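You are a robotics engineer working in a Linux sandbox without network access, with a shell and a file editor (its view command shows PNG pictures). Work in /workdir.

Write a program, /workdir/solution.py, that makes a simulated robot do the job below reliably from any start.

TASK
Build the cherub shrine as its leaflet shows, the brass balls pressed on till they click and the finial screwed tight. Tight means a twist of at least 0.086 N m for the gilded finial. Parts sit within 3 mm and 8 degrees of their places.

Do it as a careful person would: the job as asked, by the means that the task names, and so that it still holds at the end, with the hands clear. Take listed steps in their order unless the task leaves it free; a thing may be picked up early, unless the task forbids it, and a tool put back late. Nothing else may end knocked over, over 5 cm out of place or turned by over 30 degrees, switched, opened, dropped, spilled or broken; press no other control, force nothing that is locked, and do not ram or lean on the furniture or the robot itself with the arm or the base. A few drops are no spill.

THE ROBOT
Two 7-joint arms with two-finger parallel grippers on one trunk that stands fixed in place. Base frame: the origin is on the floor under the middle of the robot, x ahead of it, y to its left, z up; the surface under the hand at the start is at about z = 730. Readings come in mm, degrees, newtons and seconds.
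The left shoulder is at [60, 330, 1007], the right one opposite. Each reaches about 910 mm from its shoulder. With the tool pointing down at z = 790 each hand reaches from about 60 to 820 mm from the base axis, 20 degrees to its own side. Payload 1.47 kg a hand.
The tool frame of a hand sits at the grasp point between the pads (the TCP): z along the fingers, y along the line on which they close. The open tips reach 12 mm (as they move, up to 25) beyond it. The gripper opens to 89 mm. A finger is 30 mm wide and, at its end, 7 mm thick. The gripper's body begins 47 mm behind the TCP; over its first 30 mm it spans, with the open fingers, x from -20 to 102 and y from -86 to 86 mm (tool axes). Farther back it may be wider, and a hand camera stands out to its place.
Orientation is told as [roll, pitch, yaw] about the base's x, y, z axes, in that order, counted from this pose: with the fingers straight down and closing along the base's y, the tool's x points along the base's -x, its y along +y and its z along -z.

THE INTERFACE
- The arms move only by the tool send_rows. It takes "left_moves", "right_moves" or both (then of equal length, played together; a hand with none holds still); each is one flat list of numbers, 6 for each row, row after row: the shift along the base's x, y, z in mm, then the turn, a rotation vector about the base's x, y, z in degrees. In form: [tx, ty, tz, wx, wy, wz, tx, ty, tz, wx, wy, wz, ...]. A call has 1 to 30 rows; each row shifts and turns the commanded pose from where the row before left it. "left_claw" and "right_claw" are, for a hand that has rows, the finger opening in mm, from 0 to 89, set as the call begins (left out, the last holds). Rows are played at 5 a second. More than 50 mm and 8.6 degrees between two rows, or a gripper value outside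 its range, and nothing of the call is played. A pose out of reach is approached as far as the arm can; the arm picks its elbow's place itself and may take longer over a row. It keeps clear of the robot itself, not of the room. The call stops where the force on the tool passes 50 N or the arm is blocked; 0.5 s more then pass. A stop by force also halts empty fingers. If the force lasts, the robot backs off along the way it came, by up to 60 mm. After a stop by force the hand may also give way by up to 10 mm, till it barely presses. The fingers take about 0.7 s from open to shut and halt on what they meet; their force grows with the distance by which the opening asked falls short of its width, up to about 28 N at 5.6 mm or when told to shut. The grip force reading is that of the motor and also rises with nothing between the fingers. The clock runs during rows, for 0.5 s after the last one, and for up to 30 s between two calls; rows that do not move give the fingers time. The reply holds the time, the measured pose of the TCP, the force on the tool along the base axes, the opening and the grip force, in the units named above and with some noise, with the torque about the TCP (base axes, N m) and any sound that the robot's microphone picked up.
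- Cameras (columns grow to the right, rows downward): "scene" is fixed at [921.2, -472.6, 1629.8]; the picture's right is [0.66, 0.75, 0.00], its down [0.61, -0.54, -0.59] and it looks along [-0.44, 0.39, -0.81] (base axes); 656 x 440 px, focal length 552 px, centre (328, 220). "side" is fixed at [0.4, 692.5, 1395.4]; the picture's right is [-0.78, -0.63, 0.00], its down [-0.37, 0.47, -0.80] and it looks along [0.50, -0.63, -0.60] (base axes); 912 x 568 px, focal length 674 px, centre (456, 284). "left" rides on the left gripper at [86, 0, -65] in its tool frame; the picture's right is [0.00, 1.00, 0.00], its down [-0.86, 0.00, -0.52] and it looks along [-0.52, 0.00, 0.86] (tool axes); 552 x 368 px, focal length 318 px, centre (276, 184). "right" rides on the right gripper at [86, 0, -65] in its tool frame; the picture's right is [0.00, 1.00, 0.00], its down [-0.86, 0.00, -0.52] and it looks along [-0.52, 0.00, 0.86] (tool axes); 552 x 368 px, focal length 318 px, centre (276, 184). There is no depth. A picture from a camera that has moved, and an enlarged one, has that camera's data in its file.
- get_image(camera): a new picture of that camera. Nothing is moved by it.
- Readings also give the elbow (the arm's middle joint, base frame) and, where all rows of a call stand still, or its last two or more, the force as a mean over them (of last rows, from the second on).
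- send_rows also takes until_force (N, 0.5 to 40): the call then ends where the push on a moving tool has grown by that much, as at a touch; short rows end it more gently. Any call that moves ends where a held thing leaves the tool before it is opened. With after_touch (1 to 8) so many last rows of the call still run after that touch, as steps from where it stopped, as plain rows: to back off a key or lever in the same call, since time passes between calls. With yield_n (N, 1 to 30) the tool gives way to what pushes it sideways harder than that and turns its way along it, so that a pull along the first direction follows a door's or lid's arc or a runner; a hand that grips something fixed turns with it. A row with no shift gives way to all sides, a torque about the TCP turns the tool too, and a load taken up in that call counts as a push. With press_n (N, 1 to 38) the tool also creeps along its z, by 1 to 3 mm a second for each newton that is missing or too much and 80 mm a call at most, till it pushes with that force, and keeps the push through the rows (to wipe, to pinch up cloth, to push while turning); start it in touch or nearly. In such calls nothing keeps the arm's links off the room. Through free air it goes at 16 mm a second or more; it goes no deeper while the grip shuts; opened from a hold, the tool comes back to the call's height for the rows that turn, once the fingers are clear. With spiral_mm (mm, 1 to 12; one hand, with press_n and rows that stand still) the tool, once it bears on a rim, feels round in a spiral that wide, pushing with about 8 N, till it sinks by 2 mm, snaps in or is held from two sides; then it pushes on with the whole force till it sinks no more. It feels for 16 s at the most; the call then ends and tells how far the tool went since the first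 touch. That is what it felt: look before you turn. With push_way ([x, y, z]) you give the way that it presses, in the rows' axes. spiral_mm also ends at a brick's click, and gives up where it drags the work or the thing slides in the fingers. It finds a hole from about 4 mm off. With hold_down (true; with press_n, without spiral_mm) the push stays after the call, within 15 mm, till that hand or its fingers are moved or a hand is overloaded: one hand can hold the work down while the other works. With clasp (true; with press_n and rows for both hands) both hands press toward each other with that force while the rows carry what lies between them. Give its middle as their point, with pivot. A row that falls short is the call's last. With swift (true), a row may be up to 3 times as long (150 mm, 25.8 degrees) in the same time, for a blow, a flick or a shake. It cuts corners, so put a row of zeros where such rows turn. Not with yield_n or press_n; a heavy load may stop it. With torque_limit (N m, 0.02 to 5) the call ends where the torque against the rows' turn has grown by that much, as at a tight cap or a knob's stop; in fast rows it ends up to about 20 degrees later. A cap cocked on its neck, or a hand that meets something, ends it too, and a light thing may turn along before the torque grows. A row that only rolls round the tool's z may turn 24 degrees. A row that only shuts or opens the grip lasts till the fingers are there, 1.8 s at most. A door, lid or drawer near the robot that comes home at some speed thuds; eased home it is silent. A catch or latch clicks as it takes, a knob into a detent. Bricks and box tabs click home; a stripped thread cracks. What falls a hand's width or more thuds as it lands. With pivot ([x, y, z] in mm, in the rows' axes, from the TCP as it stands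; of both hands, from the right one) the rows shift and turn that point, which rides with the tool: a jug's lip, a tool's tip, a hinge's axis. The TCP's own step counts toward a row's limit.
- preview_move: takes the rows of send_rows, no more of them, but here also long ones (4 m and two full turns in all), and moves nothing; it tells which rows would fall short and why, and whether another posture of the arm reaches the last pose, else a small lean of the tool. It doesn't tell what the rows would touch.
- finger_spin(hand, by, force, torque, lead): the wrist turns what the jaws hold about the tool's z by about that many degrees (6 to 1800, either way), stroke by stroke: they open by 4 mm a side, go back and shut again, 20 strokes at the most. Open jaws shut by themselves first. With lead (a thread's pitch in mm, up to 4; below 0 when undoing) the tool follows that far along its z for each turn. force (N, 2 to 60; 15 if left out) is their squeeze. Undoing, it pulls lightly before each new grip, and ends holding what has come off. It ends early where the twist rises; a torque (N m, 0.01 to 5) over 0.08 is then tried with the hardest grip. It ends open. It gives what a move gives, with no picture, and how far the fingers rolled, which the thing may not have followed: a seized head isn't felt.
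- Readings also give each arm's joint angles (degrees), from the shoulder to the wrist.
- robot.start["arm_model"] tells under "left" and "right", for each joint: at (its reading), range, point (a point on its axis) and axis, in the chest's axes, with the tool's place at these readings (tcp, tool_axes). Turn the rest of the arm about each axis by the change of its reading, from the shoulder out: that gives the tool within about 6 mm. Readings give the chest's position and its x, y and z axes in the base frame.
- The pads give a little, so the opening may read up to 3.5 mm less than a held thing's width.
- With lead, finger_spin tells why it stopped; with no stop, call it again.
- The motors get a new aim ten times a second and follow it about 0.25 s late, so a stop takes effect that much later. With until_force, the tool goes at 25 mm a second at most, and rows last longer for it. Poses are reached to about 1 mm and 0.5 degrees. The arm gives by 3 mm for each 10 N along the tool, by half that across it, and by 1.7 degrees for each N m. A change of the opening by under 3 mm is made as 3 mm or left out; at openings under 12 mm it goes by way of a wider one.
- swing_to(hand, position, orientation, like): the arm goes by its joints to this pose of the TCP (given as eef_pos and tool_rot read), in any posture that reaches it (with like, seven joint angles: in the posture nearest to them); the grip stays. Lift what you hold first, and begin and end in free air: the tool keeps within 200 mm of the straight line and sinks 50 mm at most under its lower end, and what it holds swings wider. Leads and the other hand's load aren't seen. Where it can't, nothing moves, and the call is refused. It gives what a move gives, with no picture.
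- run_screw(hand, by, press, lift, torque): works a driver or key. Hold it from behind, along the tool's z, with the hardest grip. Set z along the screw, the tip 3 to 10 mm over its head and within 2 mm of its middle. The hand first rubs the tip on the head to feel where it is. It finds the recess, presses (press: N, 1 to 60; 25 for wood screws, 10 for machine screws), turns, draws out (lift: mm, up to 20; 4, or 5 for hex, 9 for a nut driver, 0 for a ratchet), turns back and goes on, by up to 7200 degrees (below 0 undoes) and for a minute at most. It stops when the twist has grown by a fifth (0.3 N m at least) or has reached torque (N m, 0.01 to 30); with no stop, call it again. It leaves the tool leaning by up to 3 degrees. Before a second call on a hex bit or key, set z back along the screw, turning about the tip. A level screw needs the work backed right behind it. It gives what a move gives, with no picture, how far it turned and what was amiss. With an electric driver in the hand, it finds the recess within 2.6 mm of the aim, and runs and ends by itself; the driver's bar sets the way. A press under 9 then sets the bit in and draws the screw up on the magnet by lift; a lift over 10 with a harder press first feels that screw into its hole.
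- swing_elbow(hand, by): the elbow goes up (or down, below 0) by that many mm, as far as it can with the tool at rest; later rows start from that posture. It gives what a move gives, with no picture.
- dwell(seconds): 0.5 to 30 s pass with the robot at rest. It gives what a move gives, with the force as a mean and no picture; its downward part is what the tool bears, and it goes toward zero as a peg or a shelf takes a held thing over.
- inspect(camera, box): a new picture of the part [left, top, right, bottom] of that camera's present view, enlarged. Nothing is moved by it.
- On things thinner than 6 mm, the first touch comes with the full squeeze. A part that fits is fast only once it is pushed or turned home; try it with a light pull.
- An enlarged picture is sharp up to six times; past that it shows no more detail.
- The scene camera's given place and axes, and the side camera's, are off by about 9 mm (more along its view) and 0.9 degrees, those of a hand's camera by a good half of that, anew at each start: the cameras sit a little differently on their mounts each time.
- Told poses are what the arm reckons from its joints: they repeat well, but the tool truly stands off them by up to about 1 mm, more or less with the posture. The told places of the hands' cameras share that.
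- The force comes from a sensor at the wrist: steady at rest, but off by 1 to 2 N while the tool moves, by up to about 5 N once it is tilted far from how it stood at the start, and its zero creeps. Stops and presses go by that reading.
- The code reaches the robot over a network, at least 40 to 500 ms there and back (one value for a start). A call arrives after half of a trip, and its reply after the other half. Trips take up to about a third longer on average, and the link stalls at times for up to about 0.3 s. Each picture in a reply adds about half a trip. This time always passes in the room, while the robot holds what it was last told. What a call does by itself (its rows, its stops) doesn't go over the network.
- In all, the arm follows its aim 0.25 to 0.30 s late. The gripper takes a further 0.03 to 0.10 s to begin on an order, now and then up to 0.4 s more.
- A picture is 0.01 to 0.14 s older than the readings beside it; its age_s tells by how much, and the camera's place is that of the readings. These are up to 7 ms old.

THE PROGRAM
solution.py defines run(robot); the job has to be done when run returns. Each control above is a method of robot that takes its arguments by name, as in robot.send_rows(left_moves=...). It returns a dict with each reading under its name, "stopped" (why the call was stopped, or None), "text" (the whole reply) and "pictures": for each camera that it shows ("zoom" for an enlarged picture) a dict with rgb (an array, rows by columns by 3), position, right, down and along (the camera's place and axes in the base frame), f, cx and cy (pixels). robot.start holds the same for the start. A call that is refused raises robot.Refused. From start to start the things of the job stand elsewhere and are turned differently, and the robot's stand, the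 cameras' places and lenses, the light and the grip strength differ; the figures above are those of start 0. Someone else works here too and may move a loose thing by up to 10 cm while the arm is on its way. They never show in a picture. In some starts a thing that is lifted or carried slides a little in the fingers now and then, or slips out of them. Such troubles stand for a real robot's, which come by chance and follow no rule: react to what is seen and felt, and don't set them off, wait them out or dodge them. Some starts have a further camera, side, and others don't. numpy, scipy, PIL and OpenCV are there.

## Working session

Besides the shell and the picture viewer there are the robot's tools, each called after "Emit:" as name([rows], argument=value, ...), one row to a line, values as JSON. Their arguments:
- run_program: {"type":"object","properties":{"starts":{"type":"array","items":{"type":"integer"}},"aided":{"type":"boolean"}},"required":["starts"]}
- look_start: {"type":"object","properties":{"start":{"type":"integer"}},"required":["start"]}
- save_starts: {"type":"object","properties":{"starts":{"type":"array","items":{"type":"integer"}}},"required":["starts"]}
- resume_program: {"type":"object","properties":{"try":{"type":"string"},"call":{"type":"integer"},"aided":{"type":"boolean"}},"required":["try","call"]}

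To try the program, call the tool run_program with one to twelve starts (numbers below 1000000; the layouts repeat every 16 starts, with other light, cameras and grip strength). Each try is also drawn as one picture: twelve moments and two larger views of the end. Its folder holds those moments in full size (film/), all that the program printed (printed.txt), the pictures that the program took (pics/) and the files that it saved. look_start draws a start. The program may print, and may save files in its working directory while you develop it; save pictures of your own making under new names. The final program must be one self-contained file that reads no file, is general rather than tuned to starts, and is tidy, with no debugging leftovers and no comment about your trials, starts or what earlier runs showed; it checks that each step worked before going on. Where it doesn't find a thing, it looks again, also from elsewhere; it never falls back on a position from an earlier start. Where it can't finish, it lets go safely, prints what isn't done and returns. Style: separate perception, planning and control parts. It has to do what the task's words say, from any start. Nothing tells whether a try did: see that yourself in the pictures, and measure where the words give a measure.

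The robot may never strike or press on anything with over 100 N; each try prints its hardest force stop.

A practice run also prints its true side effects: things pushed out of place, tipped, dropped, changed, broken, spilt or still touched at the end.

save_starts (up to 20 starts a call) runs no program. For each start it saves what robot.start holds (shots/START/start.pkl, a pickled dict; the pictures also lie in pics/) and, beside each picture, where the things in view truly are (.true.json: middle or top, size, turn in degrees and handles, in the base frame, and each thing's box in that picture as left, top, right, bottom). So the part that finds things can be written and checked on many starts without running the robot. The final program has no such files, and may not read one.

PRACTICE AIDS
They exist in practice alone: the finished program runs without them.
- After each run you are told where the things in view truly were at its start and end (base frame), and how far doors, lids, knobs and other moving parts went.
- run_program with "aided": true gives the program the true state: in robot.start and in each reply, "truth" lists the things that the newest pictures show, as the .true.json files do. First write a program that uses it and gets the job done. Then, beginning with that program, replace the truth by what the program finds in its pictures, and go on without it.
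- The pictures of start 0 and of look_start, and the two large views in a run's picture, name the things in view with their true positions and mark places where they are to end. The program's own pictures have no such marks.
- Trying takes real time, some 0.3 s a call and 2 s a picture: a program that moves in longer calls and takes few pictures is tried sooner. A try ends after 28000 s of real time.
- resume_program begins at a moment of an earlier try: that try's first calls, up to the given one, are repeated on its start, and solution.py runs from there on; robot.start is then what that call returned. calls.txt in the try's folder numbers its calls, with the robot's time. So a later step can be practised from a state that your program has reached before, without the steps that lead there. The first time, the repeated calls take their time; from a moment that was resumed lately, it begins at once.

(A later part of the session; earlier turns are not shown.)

```bash
cd /workdir; cat src/70_hand.py src/75_look.py
```

```text
# ---------------------------------------------------------------------------
# Control: one hand's moves, grip and camera
# ---------------------------------------------------------------------------

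COMPLIANCE = np.array([0.15, 0.15, 0.28])


class Setback(Exception):
    """Something didn't go as planned. `lost` is a thing that has to be found again."""

    def __init__(self, message, lost=None):
        super().__init__(message)
        self.lost = lost


class Refusal(Setback):
    """The robot would not do what it was told."""


class NoWay(Setback):
    """An arm can't get to where it is wanted."""


class Bump(Setback):
    """An arm has met something that wasn't known to be there."""


class Link:
    """The robot's controls, its newest readings and the sounds that it has heard."""

    def __init__(self, robot):
        self.robot, self.readings, self.heard = robot, dict(robot.start), []

    def call(self, control, **arguments):
        try:
            reply = getattr(self.robot, control)(**arguments)
        except self.robot.Refused as refusal:
            raise Refusal(f"{control} was refused: {refusal}") from refusal
        self.readings.update(reply)
        if reply.get("heard"):
            self.heard.append(str(reply["heard"]))
        return reply


class Hand:
    """A gripper with its camera. `held` is the part in it, in the tool's frame, and `grasp` how it is held."""

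    def __init__(self, link, side):
        self.link, self.side, self.arm = link, side, Arm(side, link.readings)
        self.lens = link.readings["pictures"][side]
        self.mount, self.cast, self.held, self.grasp = CAMERA, (0, 0), None, None

    def reading(self, name):
        return np.array(self.link.readings[f"{self.side}_{name}"], float)

    @property
    def tool(self):
        roll, pitch, yaw = self.reading("tool_rot")
        return shift(*self.reading("eef_pos")) @ turn(z=yaw) @ turn(y=pitch) @ turn(x=roll) @ DOWN

    @property
    def gap(self):
        return float(self.reading("finger_gap"))

    @property
    def resting(self):
        return length(self.way_to(self.arm.rest)) < 10

    @property
    def part(self):
        """The part in the hand, where it is now."""
        return self.held.at(self.tool @ self.held.pose)

    def _move(self, control, **arguments):
        reply = self.link.call(control, **arguments)
        if self.held and ("left the tool" in (reply["stopped"] or "") or self.gap < 0.4 * self.grasp.width):
            part, self.held = self.part, None
            self.settle()
            if self.gap > 1.5:  # The closing fingers have caught it by another part of it.
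                self.lower(60, 2)
                self.let_go()
            raise Setback(f"the {part.kind.name} slipped out of the fingers", part)
        return reply

    def play(self, rows, claw=None, **options):
        options[f"{self.side}_moves"] = np.ravel(rows).round(3).tolist()
        if claw is not None:
            options[f"{self.side}_claw"] = float(claw)
        return self._move("send_rows", **options)

    def set_gap(self, opening):
        if abs(opening - self.gap) > 2:
            self.play(np.zeros((2, 6)), min(opening, WIDEST))

    def way_to(self, goal):
        return np.r_[(goal - self.tool)[:3, 3], turn_between(self.tool, goal)]

    def slide(self, *goals, pace=15.0, **options):
        """Goes straight from pose to pose, by about `pace` mm a row."""
        poses = [self.tool, *goals]
        ways = [np.r_[(end - start)[:3, 3], turn_between(start, end)] for start, end in zip(poses, poses[1:])]
        counts = np.array([max(length(way[:3]) / pace, length(way[3:]) / 5) for way in ways])
        counts = (counts * min(1, (30 - len(ways)) / (counts.sum() + 1e-9))).astype(int) + 1
        return self.play(np.repeat(ways / counts[:, None], counts, 0), **options)

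    def must_be_at(self, tool, lost=None):
        if length(self.way_to(tool)[:3]) > 3:
            self.arm.shun(tool)
            raise Setback(f"the {self.side} hand was held up", lost)

    def align(self, tool):
        """Edges toward a pose till the held part's foot is within its play of it."""
        foot = self.held.foot
        self.slide(tool, pace=6)
        for _ in range(7):
            if length((transform(tool, foot) - transform(self.tool, foot))[:, :2]).max() < self.held.kind.play:
                break
            self.play([0.6 * self.way_to(tool)])
        self.must_be_at(tool)

    def lower(self, depth, force):
        """Goes straight down, slowly where it begins and ends, and stops at a touch."""
        count = int(min(depth, 12 + (depth - 12) / 3)) + 1
        from_end = np.minimum(np.arange(count), np.arange(count)[::-1])
        sizes = np.clip(from_end - 4, 1, 4)
        return self.play(np.outer(sizes / sizes.sum(), (0, 0, -depth, 0, 0, 0)), until_force=force)

    def push_down(self, force, rows=8, give=1.5):
        """Presses down, giving way to the sides so that the push stays straight."""
        self.play(np.zeros((rows, 6)), press_n=force, push_way=[0, 0, -1], yield_n=give)

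    def feel_round(self):
        """Goes round in a small spiral, pressing lightly, till the held part sinks."""
        self.play(np.zeros((3, 6)), press_n=8, push_way=[0, 0, -1], spiral_mm=3)

    def ease(self, free_force):
        """Gives way till the hand bears no more than it did in free air."""
        for _ in range(2):
            push = self.reading("force") - free_force
            if length(push) > 4:
                self.play([[*push * COMPLIANCE, 0, 0, 0]])

    def take(self, part, grasp, tool, lost=None):
        """Slides the open fingers over a part and shuts them on it."""
        self.slide(self.beside(tool, back=50))
        self.slide(self.beside(tool, back=30), tool @ shift(z=-10), tool, pace=4, until_force=6)
        self.must_be_at(tool, lost)
        if grasp.shallow:
            self.slide(tool @ shift(z=5), pace=0.7, until_force=2)
        self.set_gap(0)
        if grasp.rough and self.gap > 2:
            grasp = replace(grasp, width=self.gap)
        if not max(grasp.width - 4, 1) < self.gap < grasp.width + (1.3 if part.kind is BALL else 2.5):
            raise Setback(f"the fingers missed the {part.kind.name}", lost)
        pose = shift(*(inverse(self.tool) @ tool)[:3, 3] * (1, 0, 1)) @ inverse(grasp.tool)
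        if part.kind is COG:
            pose = pose @ turn(z=yaw_of(inverse(tool @ pose) @ part.pose))
        self.held, self.grasp = part.at(pose), grasp

    def let_go(self):
        self.held = None
        self.set_gap(self.grasp.opening)

    def beside(self, tool, back=0.0, up=0.0):
        """A pose behind or above another, as far as the arm reaches."""
        pose = shift(z=up) @ tool @ shift(z=-back)
        return self.arm.within_reach(pose[None])[0]

    def back_off(self):
        tool = self.tool
        self.slide(tool @ shift(z=-10), self.beside(tool, back=30), self.beside(tool, back=STANDOFF))

    def _swing(self, tool, posture):
        angles = Rotation.from_matrix((tool @ DOWN)[:3, :3]).as_euler("xyz", degrees=True)
        self._move("swing_to", hand=self.side, position=tool[:3, 3].tolist(), orientation=angles.tolist(),
                   like=posture.tolist())
        if length(self.way_to(tool)) > 8:
            self.arm.shun(tool)
            raise Bump(f"the {self.side} arm was held up on its way")

    def swing(self, goal):
        """Goes to a pose by the joints; if that is refused, feels its way along the same path by rows."""
        start, end = self.reading("joint angles"), self.arm.postures(goal[None])[0][0]
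        with suppress(Refusal):
            self._swing(goal, end)
            return
        postures = np.linspace(start, end, int(abs(end - start).max() / 12) + 2)[1:]
        for posture, tool in zip(postures, [*self.arm.tools(postures)[:-1], goal]):
            self.slide(tool, pace=5, until_force=8)
            if length(self.way_to(tool)) > 8:
                self.arm.shun(goal)
                raise NoWay(f"the {self.side} arm finds no way")
            with suppress(Refusal):
                self._swing(tool, posture)  # Brings the elbow back to where it was planned.

    def settle(self):
        self._move("dwell", seconds=0.5)

    def picture(self, box=None):
        if box is None:
            return self.link.call("get_image", camera=self.side)["pictures"][self.side]
        return self.link.call("inspect", camera=self.side, box=[float(edge) for edge in box])["pictures"]["zoom"]

    def view(self, box=None):
        picture, tool = self.picture(box), self.tool
        axes = np.column_stack([picture[axis] for axis in ("right", "down", "along")])
        tool[:3, :3] = Rotation.from_matrix(axes @ CAMERA[:3, :3].T).as_matrix()
        return self.view_at(tool, picture)

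    def view_at(self, tool, picture):
        hiders = fingers(self.gap, tool) + ([self.held.at(tool @ self.held.pose)] if self.held else [])
        return View(picture, tool @ self.mount, hiders, cast=self.cast)

    def close_up(self, points, margin=25):
        return self.view(self.box_around(points, margin))

    def box_around(self, points, margin):
        """The part of the camera's view, shaped like the whole, that shows points with a margin in pixels."""
        pixels = View(self.lens, self.tool @ self.mount).project(points)
        whole = np.array(self.lens["rgb"].shape[1::-1])
        low, high = np.clip([pixels.min(0) - margin, pixels.max(0) + margin], 0, whole)
        size = whole * np.clip(((high - low) / whole).max(), 1 / 5, 1)
        corner = np.clip((low + high - size) / 2, 0, whole - size)
        return np.r_[corner, corner + size]
# ---------------------------------------------------------------------------
# Control: getting about and looking for things
# ---------------------------------------------------------------------------

QUARTERS = [(left, top, left + 288, top + 192) for top in (0, 176) for left in (0, 264)]
ROUND_THE_BOARD = [(-110, 120), (-110, 360), (130, 360), (110, 120),
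                   (110, -120), (110, -330), (-110, -330), (-110, -120)]
ROUND_THE_TABLE = [(0, -240), (-100, -480), (130, -480), (200, -220), (0, 0), (-150, 0),
                   (200, 0), (200, 240), (0, 240), (0, 420)]
SURVEY_DISTANCES = (400, 330, 470)


class Workplace:
    """The two hands and what they know of the scene. One hand works at a time while the other rests.

    `studied` are the parts that have been seen from close by, and `strayed` are the kinds
    of which a part may lie anyhow.
    """

    def __init__(self, robot):
        link = Link(robot)
        self.hands = {hand.arm: hand for hand in (Hand(link, "left"), Hand(link, "right"))}
        self.scene, self.vain_hunts, self.studied, self.strayed = None, 0, set(), set()

    def obstacles(self, hand):
        """What is in a hand's way. While a large part is missing, that could stand anywhere."""
        unknown = [Body(HEADROOM, self.scene.board.pose)] if self.missing(LARGE) else []
        return self.scene.bodies() + unknown + robot_bodies(hand.arm, self.hands)

    def other(self, hand):
        return next(other for other in self.hands.values() if other is not hand)

    def travel(self, hand, goal):
        other, bodies = self.other(hand), self.obstacles(hand)
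        if not other.resting:
            bodies += [other.arm.body(other.reading("joint angles")), *([other.part] if other.held else [])]
        poses = route(hand.arm, hand.reading("joint angles"), goal, load_balls(hand.gap, hand.held), bodies)
        if poses is None:
            hand.arm.shun(goal)
            raise NoWay(f"the {hand.side} arm has no clear way")
        for pose in poses:
            hand.swing(pose)

    def park(self, hand):
        if not hand.resting:
            self.travel(hand, hand.arm.rest)

    def go(self, hand, goal):
        self.park(self.other(hand))
        if length(hand.way_to(goal)) > 2:
            self.travel(hand, goal)
            hand.settle()

    def get_ready(self):
        """Calibrates the cameras on the fingers and finds the bench."""
        ahead, down = [], []
        for hand in self.hands.values():
            hand.swing(shift(400, 170 * hand.arm.outward, 1180) @ DOWN @ turn(y=-40))
        for hand in self.hands.values():
            shots = []
            for gap, box in ((60, (96, 128, 456, 368)), (25, (141, 188, 411, 368))):
                hand.set_gap(gap)
                shots.append((hand.view(box), hand.gap))
            hand.mount = camera_mount(shots)
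            ahead.append(hand.view())
        for x, y, z in ((330, 170, 1180), (380, 260, 1230), (300, 120, 1250)):
            for hand in self.hands.values():
                hand.slide(shift(x, y * hand.arm.outward, z) @ DOWN, claw=15)
                hand.settle()
                down.append(hand.view())
                hand.cast = down[-1].cast = colour_cast(down[-1])
            self.scene = find_bench(down, ahead)
            if self.scene:
                return
        raise Setback("the board and the leaflet aren't in sight")

    def look_at(self, point, distance, earlier=(), apart=0):
        """Points a free hand's camera at a point, from further off if need be, and gives that hand or None."""
        free = [hand for hand in self.hands.values() if not hand.held]
        for further in (0, 60, 130):
            options = [viewpoint(hand.arm, hand.reading("joint angles"), point, distance + further,
                                 self.obstacles(hand), earlier, apart) for hand in free]
            hand, (cost, tool) = min(zip(free, options), key=lambda pair: pair[1][0] + 3 * pair[0].resting)
            if np.isfinite(cost):
                self.go(hand, tool)
                return hand
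        return None

    def look_round(self, point, distance, detail=None):
        """Views of a point from three sides. Those of a `detail` are enlarged and further apart."""
        views = []
        for gap in (85, 50, 15):
            if hand := self.look_at(point, distance, [view.eye for view in views], 60 if detail else 30):
                hand.set_gap(15 if detail else gap)  # So the fingers don't always hide the same places.
                views.append(hand.close_up(detail.corners) if detail else hand.view())
        return views

    def study(self, thing):
        """Makes sure how a loose part lies. If it isn't there, it is forgotten."""
        views = self.look_round(thing.middle, 150 + 1.5 * thing.shape.radius, thing)
        self.scene.loose.remove(thing)
        if seen := self.scene.identify(thing, views, least=0.46 - 0.06 * self.vain_hunts):
            seen.keep_front(thing)
            self.scene.loose.append(seen)
            self.studied.add(seen)
        return seen

    def show(self, hand):
        """The other hand's view of the part in a hand, told in the holder's frame."""
        other = self.other(hand)
        holding, looking = showing(hand.arm, hand.reading("joint angles"), hand.held)
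        self.go(hand, holding)
        other.set_gap(70)
        self.travel(other, looking)
        other.settle()
        view = other.close_up(np.r_[hand.part.corners, [transform(hand.tool, -20 * UP)]])
        return view.from_tool(inverse(hand.tool) @ view.pose)

    def survey(self, stations, distance):
        views = []
        for station in stations:
            if hand := self.look_at(transform(self.scene.board.pose, (*station, 0)), distance):
                views += map(hand.view, QUARTERS)
        for view in views:
            view.doubt = 0.6
        self.scene.take_stock(views, self.scene.board.middle, 800)

    def search(self, thing, radius):
        """Forgets a thing and looks closely at what lies round its place."""
        scene = self.scene
        if thing in scene.loose:
            scene.loose.remove(thing)
        centre, known = np.r_[thing.middle[:2], LEVELS[1] + 0.5 * thing.shape.radius], list(scene.loose)
        views = self.look_round(centre, 170 + 0.8 * radius + 1.5 * thing.shape.radius)
        scene.take_stock(views, centre, radius)
        for found in [part for part in scene.loose if part.kind in self.strayed and part not in known]:
            self.study(found)
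        for kind in self.missing(self.strayed):
            if found := find_fallen(kind, views, scene, centre, radius, least=0.1):
                scene.loose.append(found)
                self.study(found)
        for found in scene.loose:
            found.keep_front(thing)

    def surplus(self):
        return self.scene.surplus([hand.held for hand in self.hands.values() if hand.held])

    def missing(self, kinds):
        surplus = self.surplus()
        return [kind for kind in kinds if surplus[kind] < 0]

    def review(self):
        """While parts are missing, looks closely at what may have been mistaken or passed over."""
        visited = []
        while -self.surplus() and len(visited) < 7:
            surplus = self.surplus()
            colours = {kind.colour for kind in -surplus}
            large = self.missing(LARGE)
            suspects = [thing for thing in self.scene.loose if thing.support < (0.7 if surplus[thing.kind] > 0 else 0.36)]
            suspects.sort(key=lambda thing: thing.support)
            suspects[2:2] = [doubt for doubt in self.scene.doubts
                             if doubt.kind.colour in colours or large and doubt.kind in LARGE][:3]
            suspects = [thing for thing in suspects if all(length(thing.middle - place) > 25 for place in visited)]
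            if not suspects:
                break
            visited.append(suspects[0].middle)
            self.search(suspects[0], 50)

    def find_again(self, thing):
        """Finds a thing that has been moved or dropped."""
        if thing.kind is not PLINTH:
            self.strayed.add(thing.kind)
            self.search(thing, 170)
            self.review()
        elif not any(self.scene.find_shrine(self.look_round(thing.middle, distance)) for distance in (400, 480)):
            raise Setback("the shrine is nowhere to be seen", thing)

    def hunt(self, kind):
        """Goes over the table till a part of a kind is known."""
        def is_known():
            return any(thing.kind is kind for thing in (*self.scene.loose, *self.scene.shrine[:1]))

        for stations in (ROUND_THE_BOARD, ROUND_THE_TABLE):
            self.survey(stations, SURVEY_DISTANCES[self.vain_hunts])
            self.review()
            if not -self.surplus():
                break
        for station in ROUND_THE_TABLE:
            if not is_known() and kind is not PLINTH:
                self.strayed.add(kind)
                self.search(Thing(kind.shape, self.scene.board.pose @ shift(*station), kind), 170)
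        if not is_known():
            self.vain_hunts += 1
            raise Setback(f"no {kind.name} is to be seen")
        self.vain_hunts = 0
```

```bash
cd /workdir; cat src/80_job.py
```

```text
# ---------------------------------------------------------------------------
# Control: taking and seating the parts, and the job as a whole
# ---------------------------------------------------------------------------

HOVER = 3.0
ENTERED = {step.kind: 0.35 * step.kind.engagement for step in STEPS} | {BALL: 4.5, WING: 9, FINIAL: 8.5}
LEAST_LEAD = {BALL: -0.08, CUP: -0.08, DECK: -0.08, CANDLE: 0.05}  # In support, over the same part reversed.
PRESSES = (27, 38, 38, 38)
TIGHTENING = 0.11
THREAD_TURNS = 6  # Of 1 mm each.
MOST_SETBACKS = 10


class Builder(Workplace):
    """Carries out the leaflet's steps.

    `setbacks` counts those of the present step, and `unchecked` is its part while that has been
    let go in its seat but hasn't been seen to sit there.
    """

    def __init__(self, robot):
        super().__init__(robot)
        self.setbacks, self.unchecked, self.faults = 0, None, []

    def planner(self, part, holder=None, seat=None):
        planner = Planner(self.scene, list(self.hands), part.kind, seat)
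        if holder:
            planner.holding(holder.arm, part, replace(holder.grasp, tool=inverse(holder.held.pose)))
        return planner

    def pick(self, hand, move):
        thing, scene, name = move.thing, self.scene, move.thing.kind.name
        hand.set_gap(min(hand.gap, move.grasp.opening))
        self.go(hand, hand.beside(move.pick, back=STANDOFF))
        hand.set_gap(move.grasp.opening)
        view, hiders = hand.close_up(thing.corners), scene.hiders([thing])
        seen, result = recognise([thing], [view], hiders, 2)
        if seen.support < 0.3 and result.extent > thing.shape.radius:
            raise Setback(f"the {name} isn't where it was", thing)
        if thing.kind in LEAST_LEAD and thing not in self.studied:
            rival, _ = recognise([seen.reversed()], [view], hiders, 2)
            if seen.support < max(rival.support + LEAST_LEAD[thing.kind], 0.5 * (thing.kind is BALL)):
                raise Setback(f"the {name} needed a closer look", None if self.study(thing) else thing)
        tool = min(equivalents(seen) @ move.grasp.tool, key=lambda tool: length(turn_between(tool, move.pick)))
        hand.take(seen, move.grasp, tool, lost=thing)
        scene.loose.remove(thing)
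        dangling = move.grasp.rough or move.grasp.cost >= MAKESHIFT
        self.lift(hand, scene.sunk(seen), further=dangling * seen.shape.radius)

    def lift(self, hand, sunk=0, further=0):
        tool = hand.tool
        hand.slide(shift(z=sunk + 3) @ tool, hand.beside(tool, up=sunk + LIFT + further), pace=7)

    def check_hold(self, hand):
        """Measures how the part sits between the fingers."""
        view = hand.close_up(hand.part.corners).from_tool(hand.mount, fingers(hand.gap))
        result = fit_slid(hand.held, view, hand.gap, anyhow=self.setbacks % 2)
        if result.support > 0.25:
            hand.held = hand.held.at(result.pose)

    def check_face(self, hand):
        """Has the other hand measure the hold on a flat part, or on a large one that has given trouble."""
        if edge_on(hand.held) or self.setbacks and hand.held.kind in LARGE:
            with suppress(NoWay):
                view = self.show(hand)
                result = fit_face(hand.held, view, hand.gap)
                held = hand.held.at(result.pose) if result.support > 0.25 else hand.held
                hand.held = rightly_facing([held, held.at(held.pose @ shift(y=3.4) @ turn(z=180))], [view], ())[0]
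                if hand.held is not held:
                    raise Setback(f"the {held.kind.name} faces the other way")

    def set_down(self, hand, move):
        self.check_face(hand)
        self.go(hand, hand.beside(move.place, up=STAND_DEPTH + LIFT))
        self.check_hold(hand)
        above = shift(z=6) @ tool_for(hand.held, move.goal.at(move.place @ inverse(move.grasp.tool)), move.place)
        if self.scene.room(above, load_balls(hand.gap)) < 0:
            above = shift(z=6) @ move.place
        hand.slide(above, until_force=8)
        hand.must_be_at(above)
        hand.lower(9, 2.5)
        self.scene.loose.append(move.goal)
        hand.let_go()
        hand.back_off()

    def hand_over(self, giver, move):
        """Holds the part up for the other hand to take."""
        taker = self.other(giver)
        self.check_face(giver)
        self.go(giver, move.place)
        self.check_hold(giver)
        if not giver.part.is_like(move.goal):
            raise Setback(f"the {giver.held.kind.name} has turned in the fingers")
        taker.set_gap(move.taken.opening + 10)
        self.travel(taker, giver.part.pose @ move.taken.tool @ shift(z=-HANDOVER_STANDOFF))
        taker.settle()
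        part = giver.part
        views = [hand.close_up(part.corners) for hand in (giver, taker)]
        for view in views:
            view.hiders = fingers(giver.gap, giver.tool) + fingers(taker.gap, taker.tool)
        part = part.at(fit(part, views, [2, 2, 2, 5, 5, 5], 4).pose)
        taker.take(part, move.taken, part.pose @ move.taken.tool)
        giver.let_go()
        giver.slide(giver.beside(giver.tool, back=HANDOVER_STANDOFF))

    def vantage(self, hand, above, step):
        """A pose that shows the shrine well, and the foot of a dark part against the bright board."""
        scene, rated = self.scene, []
        hosts = [scene.shrine[number] for number in {0, step.host} if not STEPS[number].kind.round]
        for tool in vantages(hand.arm, above, load_balls(hand.gap, hand.held), self.obstacles(hand)):
            view = hand.view_at(tool, hand.lens)
            merit = 1
            if step.kind in (CASE, PANEL, MEDALLION):
                foot = np.unique(transform(tool, hand.held.foot), axis=0)
                foot = foot[length(foot - view.eye).argsort()[:2]]
                foot = np.linspace(*foot, 5)
                backdrop = np.linspace(foot, view.on_level(view.project(foot), LEVELS[1]), 15).reshape(-1, 3)
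                merit = 0.5 + distance_to([scene.leaflet, *scene.shrine], backdrop).min() / 20
            merit = min(merit, *[firmness(host, view, scene.hiders([host]), above[:3, 3]) / 15 for host in hosts])
            if merit >= 1:
                return tool
            rated.append((merit, tool))
        return max(rated, key=lambda pair: pair[0])[1]

    def aim(self, hand, step, near):
        """Measures the part and its seat, and brings the one close above the other."""
        scene, kind = self.scene, step.kind
        self.check_face(hand)
        self.go(hand, self.vantage(hand, hand.beside(near, up=kind.engagement + LIFT), step))
        views = [hand.view()]
        if not scene.follow_host(0, views, (1, 4)):
            raise Setback("the shrine isn't where it was", scene.shrine[0])
        self.check_hold(hand)
        if step.host:
            views.append(hand.close_up(scene.seat(step).foot + kind.engagement * UP, 40))
            scene.follow_host(step.host, views, (1, 3))
        home = tool_for(hand.held, scene.target(step), near)
        if scene.room(shift(z=kind.engagement + HOVER) @ home, load_balls(hand.gap)) < 0:
            raise Setback(f"the {kind.name} has slid too far in the fingers")
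        if length(hand.way_to(hand.beside(home, up=kind.engagement + LIFT))[:3]) > 20:
            self.travel(hand, hand.beside(home, up=kind.engagement + LIFT))
        hand.slide(shift(z=kind.engagement + 9) @ home, pace=8)
        hand.settle()
        close = hand.close_up(np.r_[hand.part.foot, scene.seat(step).foot + kind.engagement * UP], 30)
        close.doubt = 0
        hand.held = hand.held.at(fit_held(hand.held, close.from_tool(hand.mount, fingers(hand.gap)), hand.gap, 0.3).pose)
        scene.follow_host(step.host, [*views, close], (0.6,))

    def peck(self, hand, home, rub=False):
        """Lowers the part till it touches, lets a chamfer guide it, and gives its height over its seat.

        If it hasn't entered, it is lifted again.
        """
        kind = hand.held.kind

        def height():
            return -hand.way_to(home)[2]

        hand.lower(height() + 1.5, 7 if kind.round else 3)
        landing = height()
        if landing > ENTERED[kind] if kind.round else 2.5 < landing < kind.engagement - 3.5:
            hand.push_down(5, rows=5, give=1)
            if ENTERED[kind] < height() < landing - 1.5:
                hand.lower(height() + 1.5, 7)
        if rub and height() > ENTERED[kind]:
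            hand.feel_round()
        landing = height()
        if landing >= ENTERED[kind]:
            hand.slide(shift(z=max(kind.engagement - landing, 0) + HOVER + 1) @ hand.tool, pace=3)
        return landing

    def insert(self, hand, home):
        """Lowers the part into its seat, trying further and further aside whenever it lands on the rim.

        The deck, which sits firmly in the fingers, is at last rubbed round on its rods. Tells whether the part is in.
        """
        kind = hand.held.kind
        axes = (home @ hand.held.pose)[:2, :2] * (1, 1.8 if kind in (PANEL, MEDALLION) else 1)
        eye, foot = (hand.tool @ hand.mount)[:3, 3], hand.part.foot
        sight = foot[length(foot - eye).argmin()] - eye
        flat = edge_on(hand.held)
        correction, asides = np.zeros(2), 3 if flat or kind in LARGE else 7
        numbers = (0, 0, *(np.arange(asides) + asides * self.setbacks) % 21 + 1, 0)
        for count, number in enumerate(numbers, 1):
            aside = 0.45 * np.sqrt(number) * np.exp(2.4j * number)
            offset = correction + axes @ (aside.real, aside.imag)
            hand.align(shift(*offset, kind.engagement + HOVER) @ home)
            height = self.peck(hand, home, rub=count == len(numbers) and kind is DECK)
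            if height < ENTERED[kind]:
                return True
            if not flat:  # One camera can't tell distances well, so a miss in height is one along its line of sight.
                correction = np.clip(height - kind.engagement, -4 if kind.round else -1, 4) * sight[:2] / sight[2]
        return False

    def insert_by_corner(self, hand, home, side):
        """Dips a front corner of the case into its recess, draws it against both walls and rights it there.

        Tells whether the case is in.
        """
        seat = home @ hand.held.pose
        outward, tilt = seat[:3, :3] @ (side, -0.5, 0), seat[:3, :3] @ (4, 2.5 * side, 0)
        corner = transform(seat, (48 * side, -25, 0))

        def pose(out, height, lean):
            return shift(*out * outward + height * UP) @ turned(home, lean * tilt, corner)

        hand.slide(pose(-3, CASE.engagement + HOVER, 1), pace=5)
        hand.lower(HOVER + 6, 2)
        height = (hand.tool - pose(0, 0, 1))[2, 3] + 0.5
        hand.slide(*[pose(3, height, lean) for lean in (1, 0.7, 0.35, 0)], pose(2, height, 0), pace=1.5, until_force=9)
        return self.peck(hand, home) < ENTERED[CASE]

    def press_on(self, hand, ball):
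        """Presses a ball down with the shut fingertips, harder each time, and tells whether it has clicked."""
        tool = hand.tool
        touching = shift(*ball.middle - transform(tool, (tip_reach(0) + 10) * UP)) @ tool
        hand.slide(tool @ shift(z=-20), shift(z=3) @ touching, pace=8)
        hand.set_gap(0)
        for force in PRESSES:
            hand.push_down(force)
            if length(hand.way_to(touching)[:2]) > 7:  # The fingertips are sliding off.
                break
            hand.push_down(1)
            sounds = " ".join(hand.link.heard)
            if sounds.rfind("snap") > sounds.rfind("pop"):
                return True
        return False

    def screw_on(self, hand, shoulder):
        """Spins the finial down onto its shoulder and tells whether it has come tight.

        The fingers creep upward as they work, so they are set straight round it time and again.
        If it binds early, it is started anew.
        """
        turns = 0
        for _ in range(12):
            tool = turned(hand.tool, turn_onto(hand.tool[:3, 2], -UP))
            tool[:3, 3] = shoulder + (tip_reach(hand.grasp.width) + max(THREAD_TURNS - turns, 0)) * UP
            hand.set_gap(max(hand.gap, hand.grasp.opening))
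            hand.slide(tool, pace=3, until_force=6)
            reply = hand.link.call("finger_spin", hand=hand.side, by=800, torque=TIGHTENING, lead=1)
            turns += reply["fingers rolled"] / 360
            if "torque asked for" in (reply["stopped"] or ""):
                if turns > THREAD_TURNS / 2:
                    return True
                hand.link.call("finger_spin", hand=hand.side, by=-360 * turns - 90, lead=-1)
                turns = 0
        return False

    def seat(self, hand, step, near):
        """Puts the part in the hand into its seat and makes it fast if it is meant to be."""
        scene, kind = self.scene, step.kind
        self.aim(hand, step, near)
        free_force = hand.reading("force")
        hand.link.heard.clear()
        home = tool_for(hand.held, scene.target(step), near)
        if kind is CASE:
            entered = any(self.insert_by_corner(hand, home, side) for side in SIDES)
        else:
            entered = self.insert(hand, home)
        if not entered:
            raise Setback(f"the {kind.name} doesn't go into its seat")
        hand.ease(free_force)
        part = hand.part
        self.unchecked, seat = part, scene.seat(step, part)
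        hand.let_go()
        tight = kind is FINIAL and self.screw_on(hand, np.r_[part.middle[:2], seat.pose[2, 3]])
        clicked = kind is BALL and self.press_on(hand, part)
        hand.back_off()
        if tight or clicked:
            self.accept(seat)
        elif kind not in (BALL, FINIAL) and (seen := scene.glance_at(seat, hand.close_up(seat.corners))):
            self.accept(seen)

    def check_seat(self, step):
        """Looks from all round at the part that has been let go in its seat."""
        scene, kind, seat = self.scene, step.kind, self.scene.seat(step)
        views = self.look_round(seat.middle, 190 + 1.5 * seat.shape.radius)
        for host in sorted({0, step.host}):
            scene.follow_host(host, views, (1, 4))
        seat, self.unchecked = scene.seat(step, self.unchecked), None
        part = scene.examine(seat, views)
        if part.support < 0.3:
            raise Setback(f"the {kind.name} isn't in its seat", seat)
        if length(part.middle - seat.middle) > (1.8 if kind is BALL else 3.5) or part.angle_to(seat.pose) > 7:
            scene.loose.append(part)
            raise Setback(f"the {kind.name} hasn't gone home")
        if kind is FINIAL:
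            self.faults.append("tightening the finial")
        self.accept(part)

    def accept(self, part):
        self.scene.shrine.append(part)
        self.setbacks, self.unchecked = 0, None

    def lay_down(self, hand):
        """Lowers the part in the hand onto a free place, anyhow, and gives it as it was let go."""
        tool = self.planner(hand.part, hand).laying(hand.arm, hand.tool, hand.held)
        if tool is None:
            raise Setback(f"there is no room to put the {hand.held.kind.name} down")
        self.go(hand, hand.beside(tool, up=STAND_DEPTH + LIFT))
        hand.slide(shift(z=15) @ tool, pace=8, until_force=4)
        hand.lower(25, 2.5)
        part = hand.part
        hand.let_go()
        hand.back_off()
        return part

    def put_aside(self, hand):
        """Gets rid of the part in the hand, if possible so that it stays as it is set down, and gives it."""
        part = hand.part
        move = self.planner(part, hand).move_aside(part, {STANDING, *part.kind.rests} - {ON_ITS_TIP, UPENDED})
        if np.isinf(move.cost):
            return self.lay_down(hand)
        self.set_down(hand, move)
        return move.goal

    def make_way(self, part, holder):
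        """Moves a part that has no way to its seat into the open, and gives it to be looked at anew."""
        if any(arm.shunned for arm in self.hands):
            for arm in self.hands:
                arm.shunned.clear()
        elif holder:
            return self.put_aside(holder)
        elif part in self.studied and np.isfinite((move := self.planner(part).rough_pick(part)).cost):
            self.pick(self.hands[move.arm], move)
            return self.lay_down(self.hands[move.arm])
        return None if holder else part

    def secure(self, part):
        """Stands a part up on a free place, and tells whether there was a way to."""
        move = self.planner(part).move_aside(part, [STANDING])
        if np.isfinite(move.cost):
            self.pick(self.hands[move.arm], move)
            self.set_down(self.hands[move.arm], move)
        return np.isfinite(move.cost)

    def advance(self, step, parts, holder=None):
        """Brings one of the parts into the step's seat, or one move nearer to it."""
        scene = self.scene
        if step.kind is WING and len(parts) == 2 and not self.surplus()[WING]:
            parts = [one_of_pair(scene, list(self.hands), parts)]
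        planner = self.planner(parts[0], holder, scene.target(step))
        move = planner.first_move(parts)
        if np.isinf(move.cost):
            part = parts[self.setbacks % len(parts)]
            raise Setback(f"there was no way to bring the {step.kind.name} to its seat", self.make_way(part, holder))
        hand = self.hands[move.arm]
        if not holder:
            self.pick(hand, move)
        if move.goal is planner.seat:
            self.seat(hand, step, move.place)
        elif move.taken:
            self.hand_over(hand, move)
        else:
            self.set_down(hand, move)

    def do(self, step):
        """Does what is next for a step."""
        if self.unchecked:
            return self.check_seat(step)
        for hand in self.hands.values():
            if hand.held:
                return self.advance(step, [hand.part], hand) if hand.held.kind is step.kind else self.put_aside(hand)
        for kind in self.missing(LARGE):
            return self.hunt(kind)
        loose = self.scene.loose
        unclear = [part for part in loose if part.kind is BALL and not part.upright and part not in self.studied]
        if any(self.secure(part) for part in self.scene.at_the_brink() if part not in unclear):
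            return None
        if unclear:
            return self.study(unclear[0]) or self.find_again(unclear[0])
        parts = [part for part in loose if part.kind is step.kind]
        return self.advance(step, parts) if parts else self.hunt(step.kind)

    def get_clear(self, lost=None):
        """Takes a hand that is in among the things back into free air."""
        for hand in self.hands.values():
            other = self.other(hand)
            further = [thing for thing in (lost, other.held and other.part) if thing]
            if self.scene.room(hand.tool, load_balls(hand.gap, hand.held), further) < 12:
                if hand.held:
                    self.lift(hand)
                else:
                    hand.set_gap(hand.gap + 8)
                    hand.back_off()

    def recover(self, setback):
        """Gets ready to go on after a setback. A part that keeps giving trouble is put down and looked at anew."""
        self.get_clear(setback.lost)
        if setback.lost:
            self.find_again(setback.lost)
        elif isinstance(setback, Bump):
            self.survey(ROUND_THE_BOARD, SURVEY_DISTANCES[0])
        for hand in self.hands.values():
            if hand.held and STANDING in hand.held.kind.rests and self.setbacks % 3 == 0:
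                self.find_again(self.put_aside(hand))

    def build(self):
        setback = None
        while (done := len(self.scene.shrine)) < len(STEPS):
            try:
                if setback:
                    self.recover(setback)
                setback = None
                self.do(STEPS[done])
            except Setback as trouble:
                print(f"Step {done}: {trouble}.")
                setback, self.setbacks = trouble, self.setbacks + 1
                if self.setbacks > MOST_SETBACKS or self.vain_hunts == len(SURVEY_DISTANCES):
                    return

    def finish(self):
        """Empties the hands and takes them away."""
        for _ in range(4):
            try:
                self.get_clear()
                for hand in sorted(self.hands.values(), key=lambda hand: not hand.held):
                    if hand.held:
                        self.put_aside(hand)
                    self.park(hand)
                return
            except Setback as trouble:
                print(f"While finishing: {trouble}.")


def run(robot):
    builder = Builder(robot)
    try:
        builder.get_ready()
        builder.build()
        builder.finish()
    except Setback as trouble:
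        print(f"Stopped: {trouble}.")
    done = len(builder.scene.shrine) if builder.scene else 0
    undone = builder.faults + [f"seating the {step.kind.name}" for step in STEPS[max(done, 1):]]
    print(f"Not done: {', '.join(undone)}." if undone else "The shrine is built.")
```

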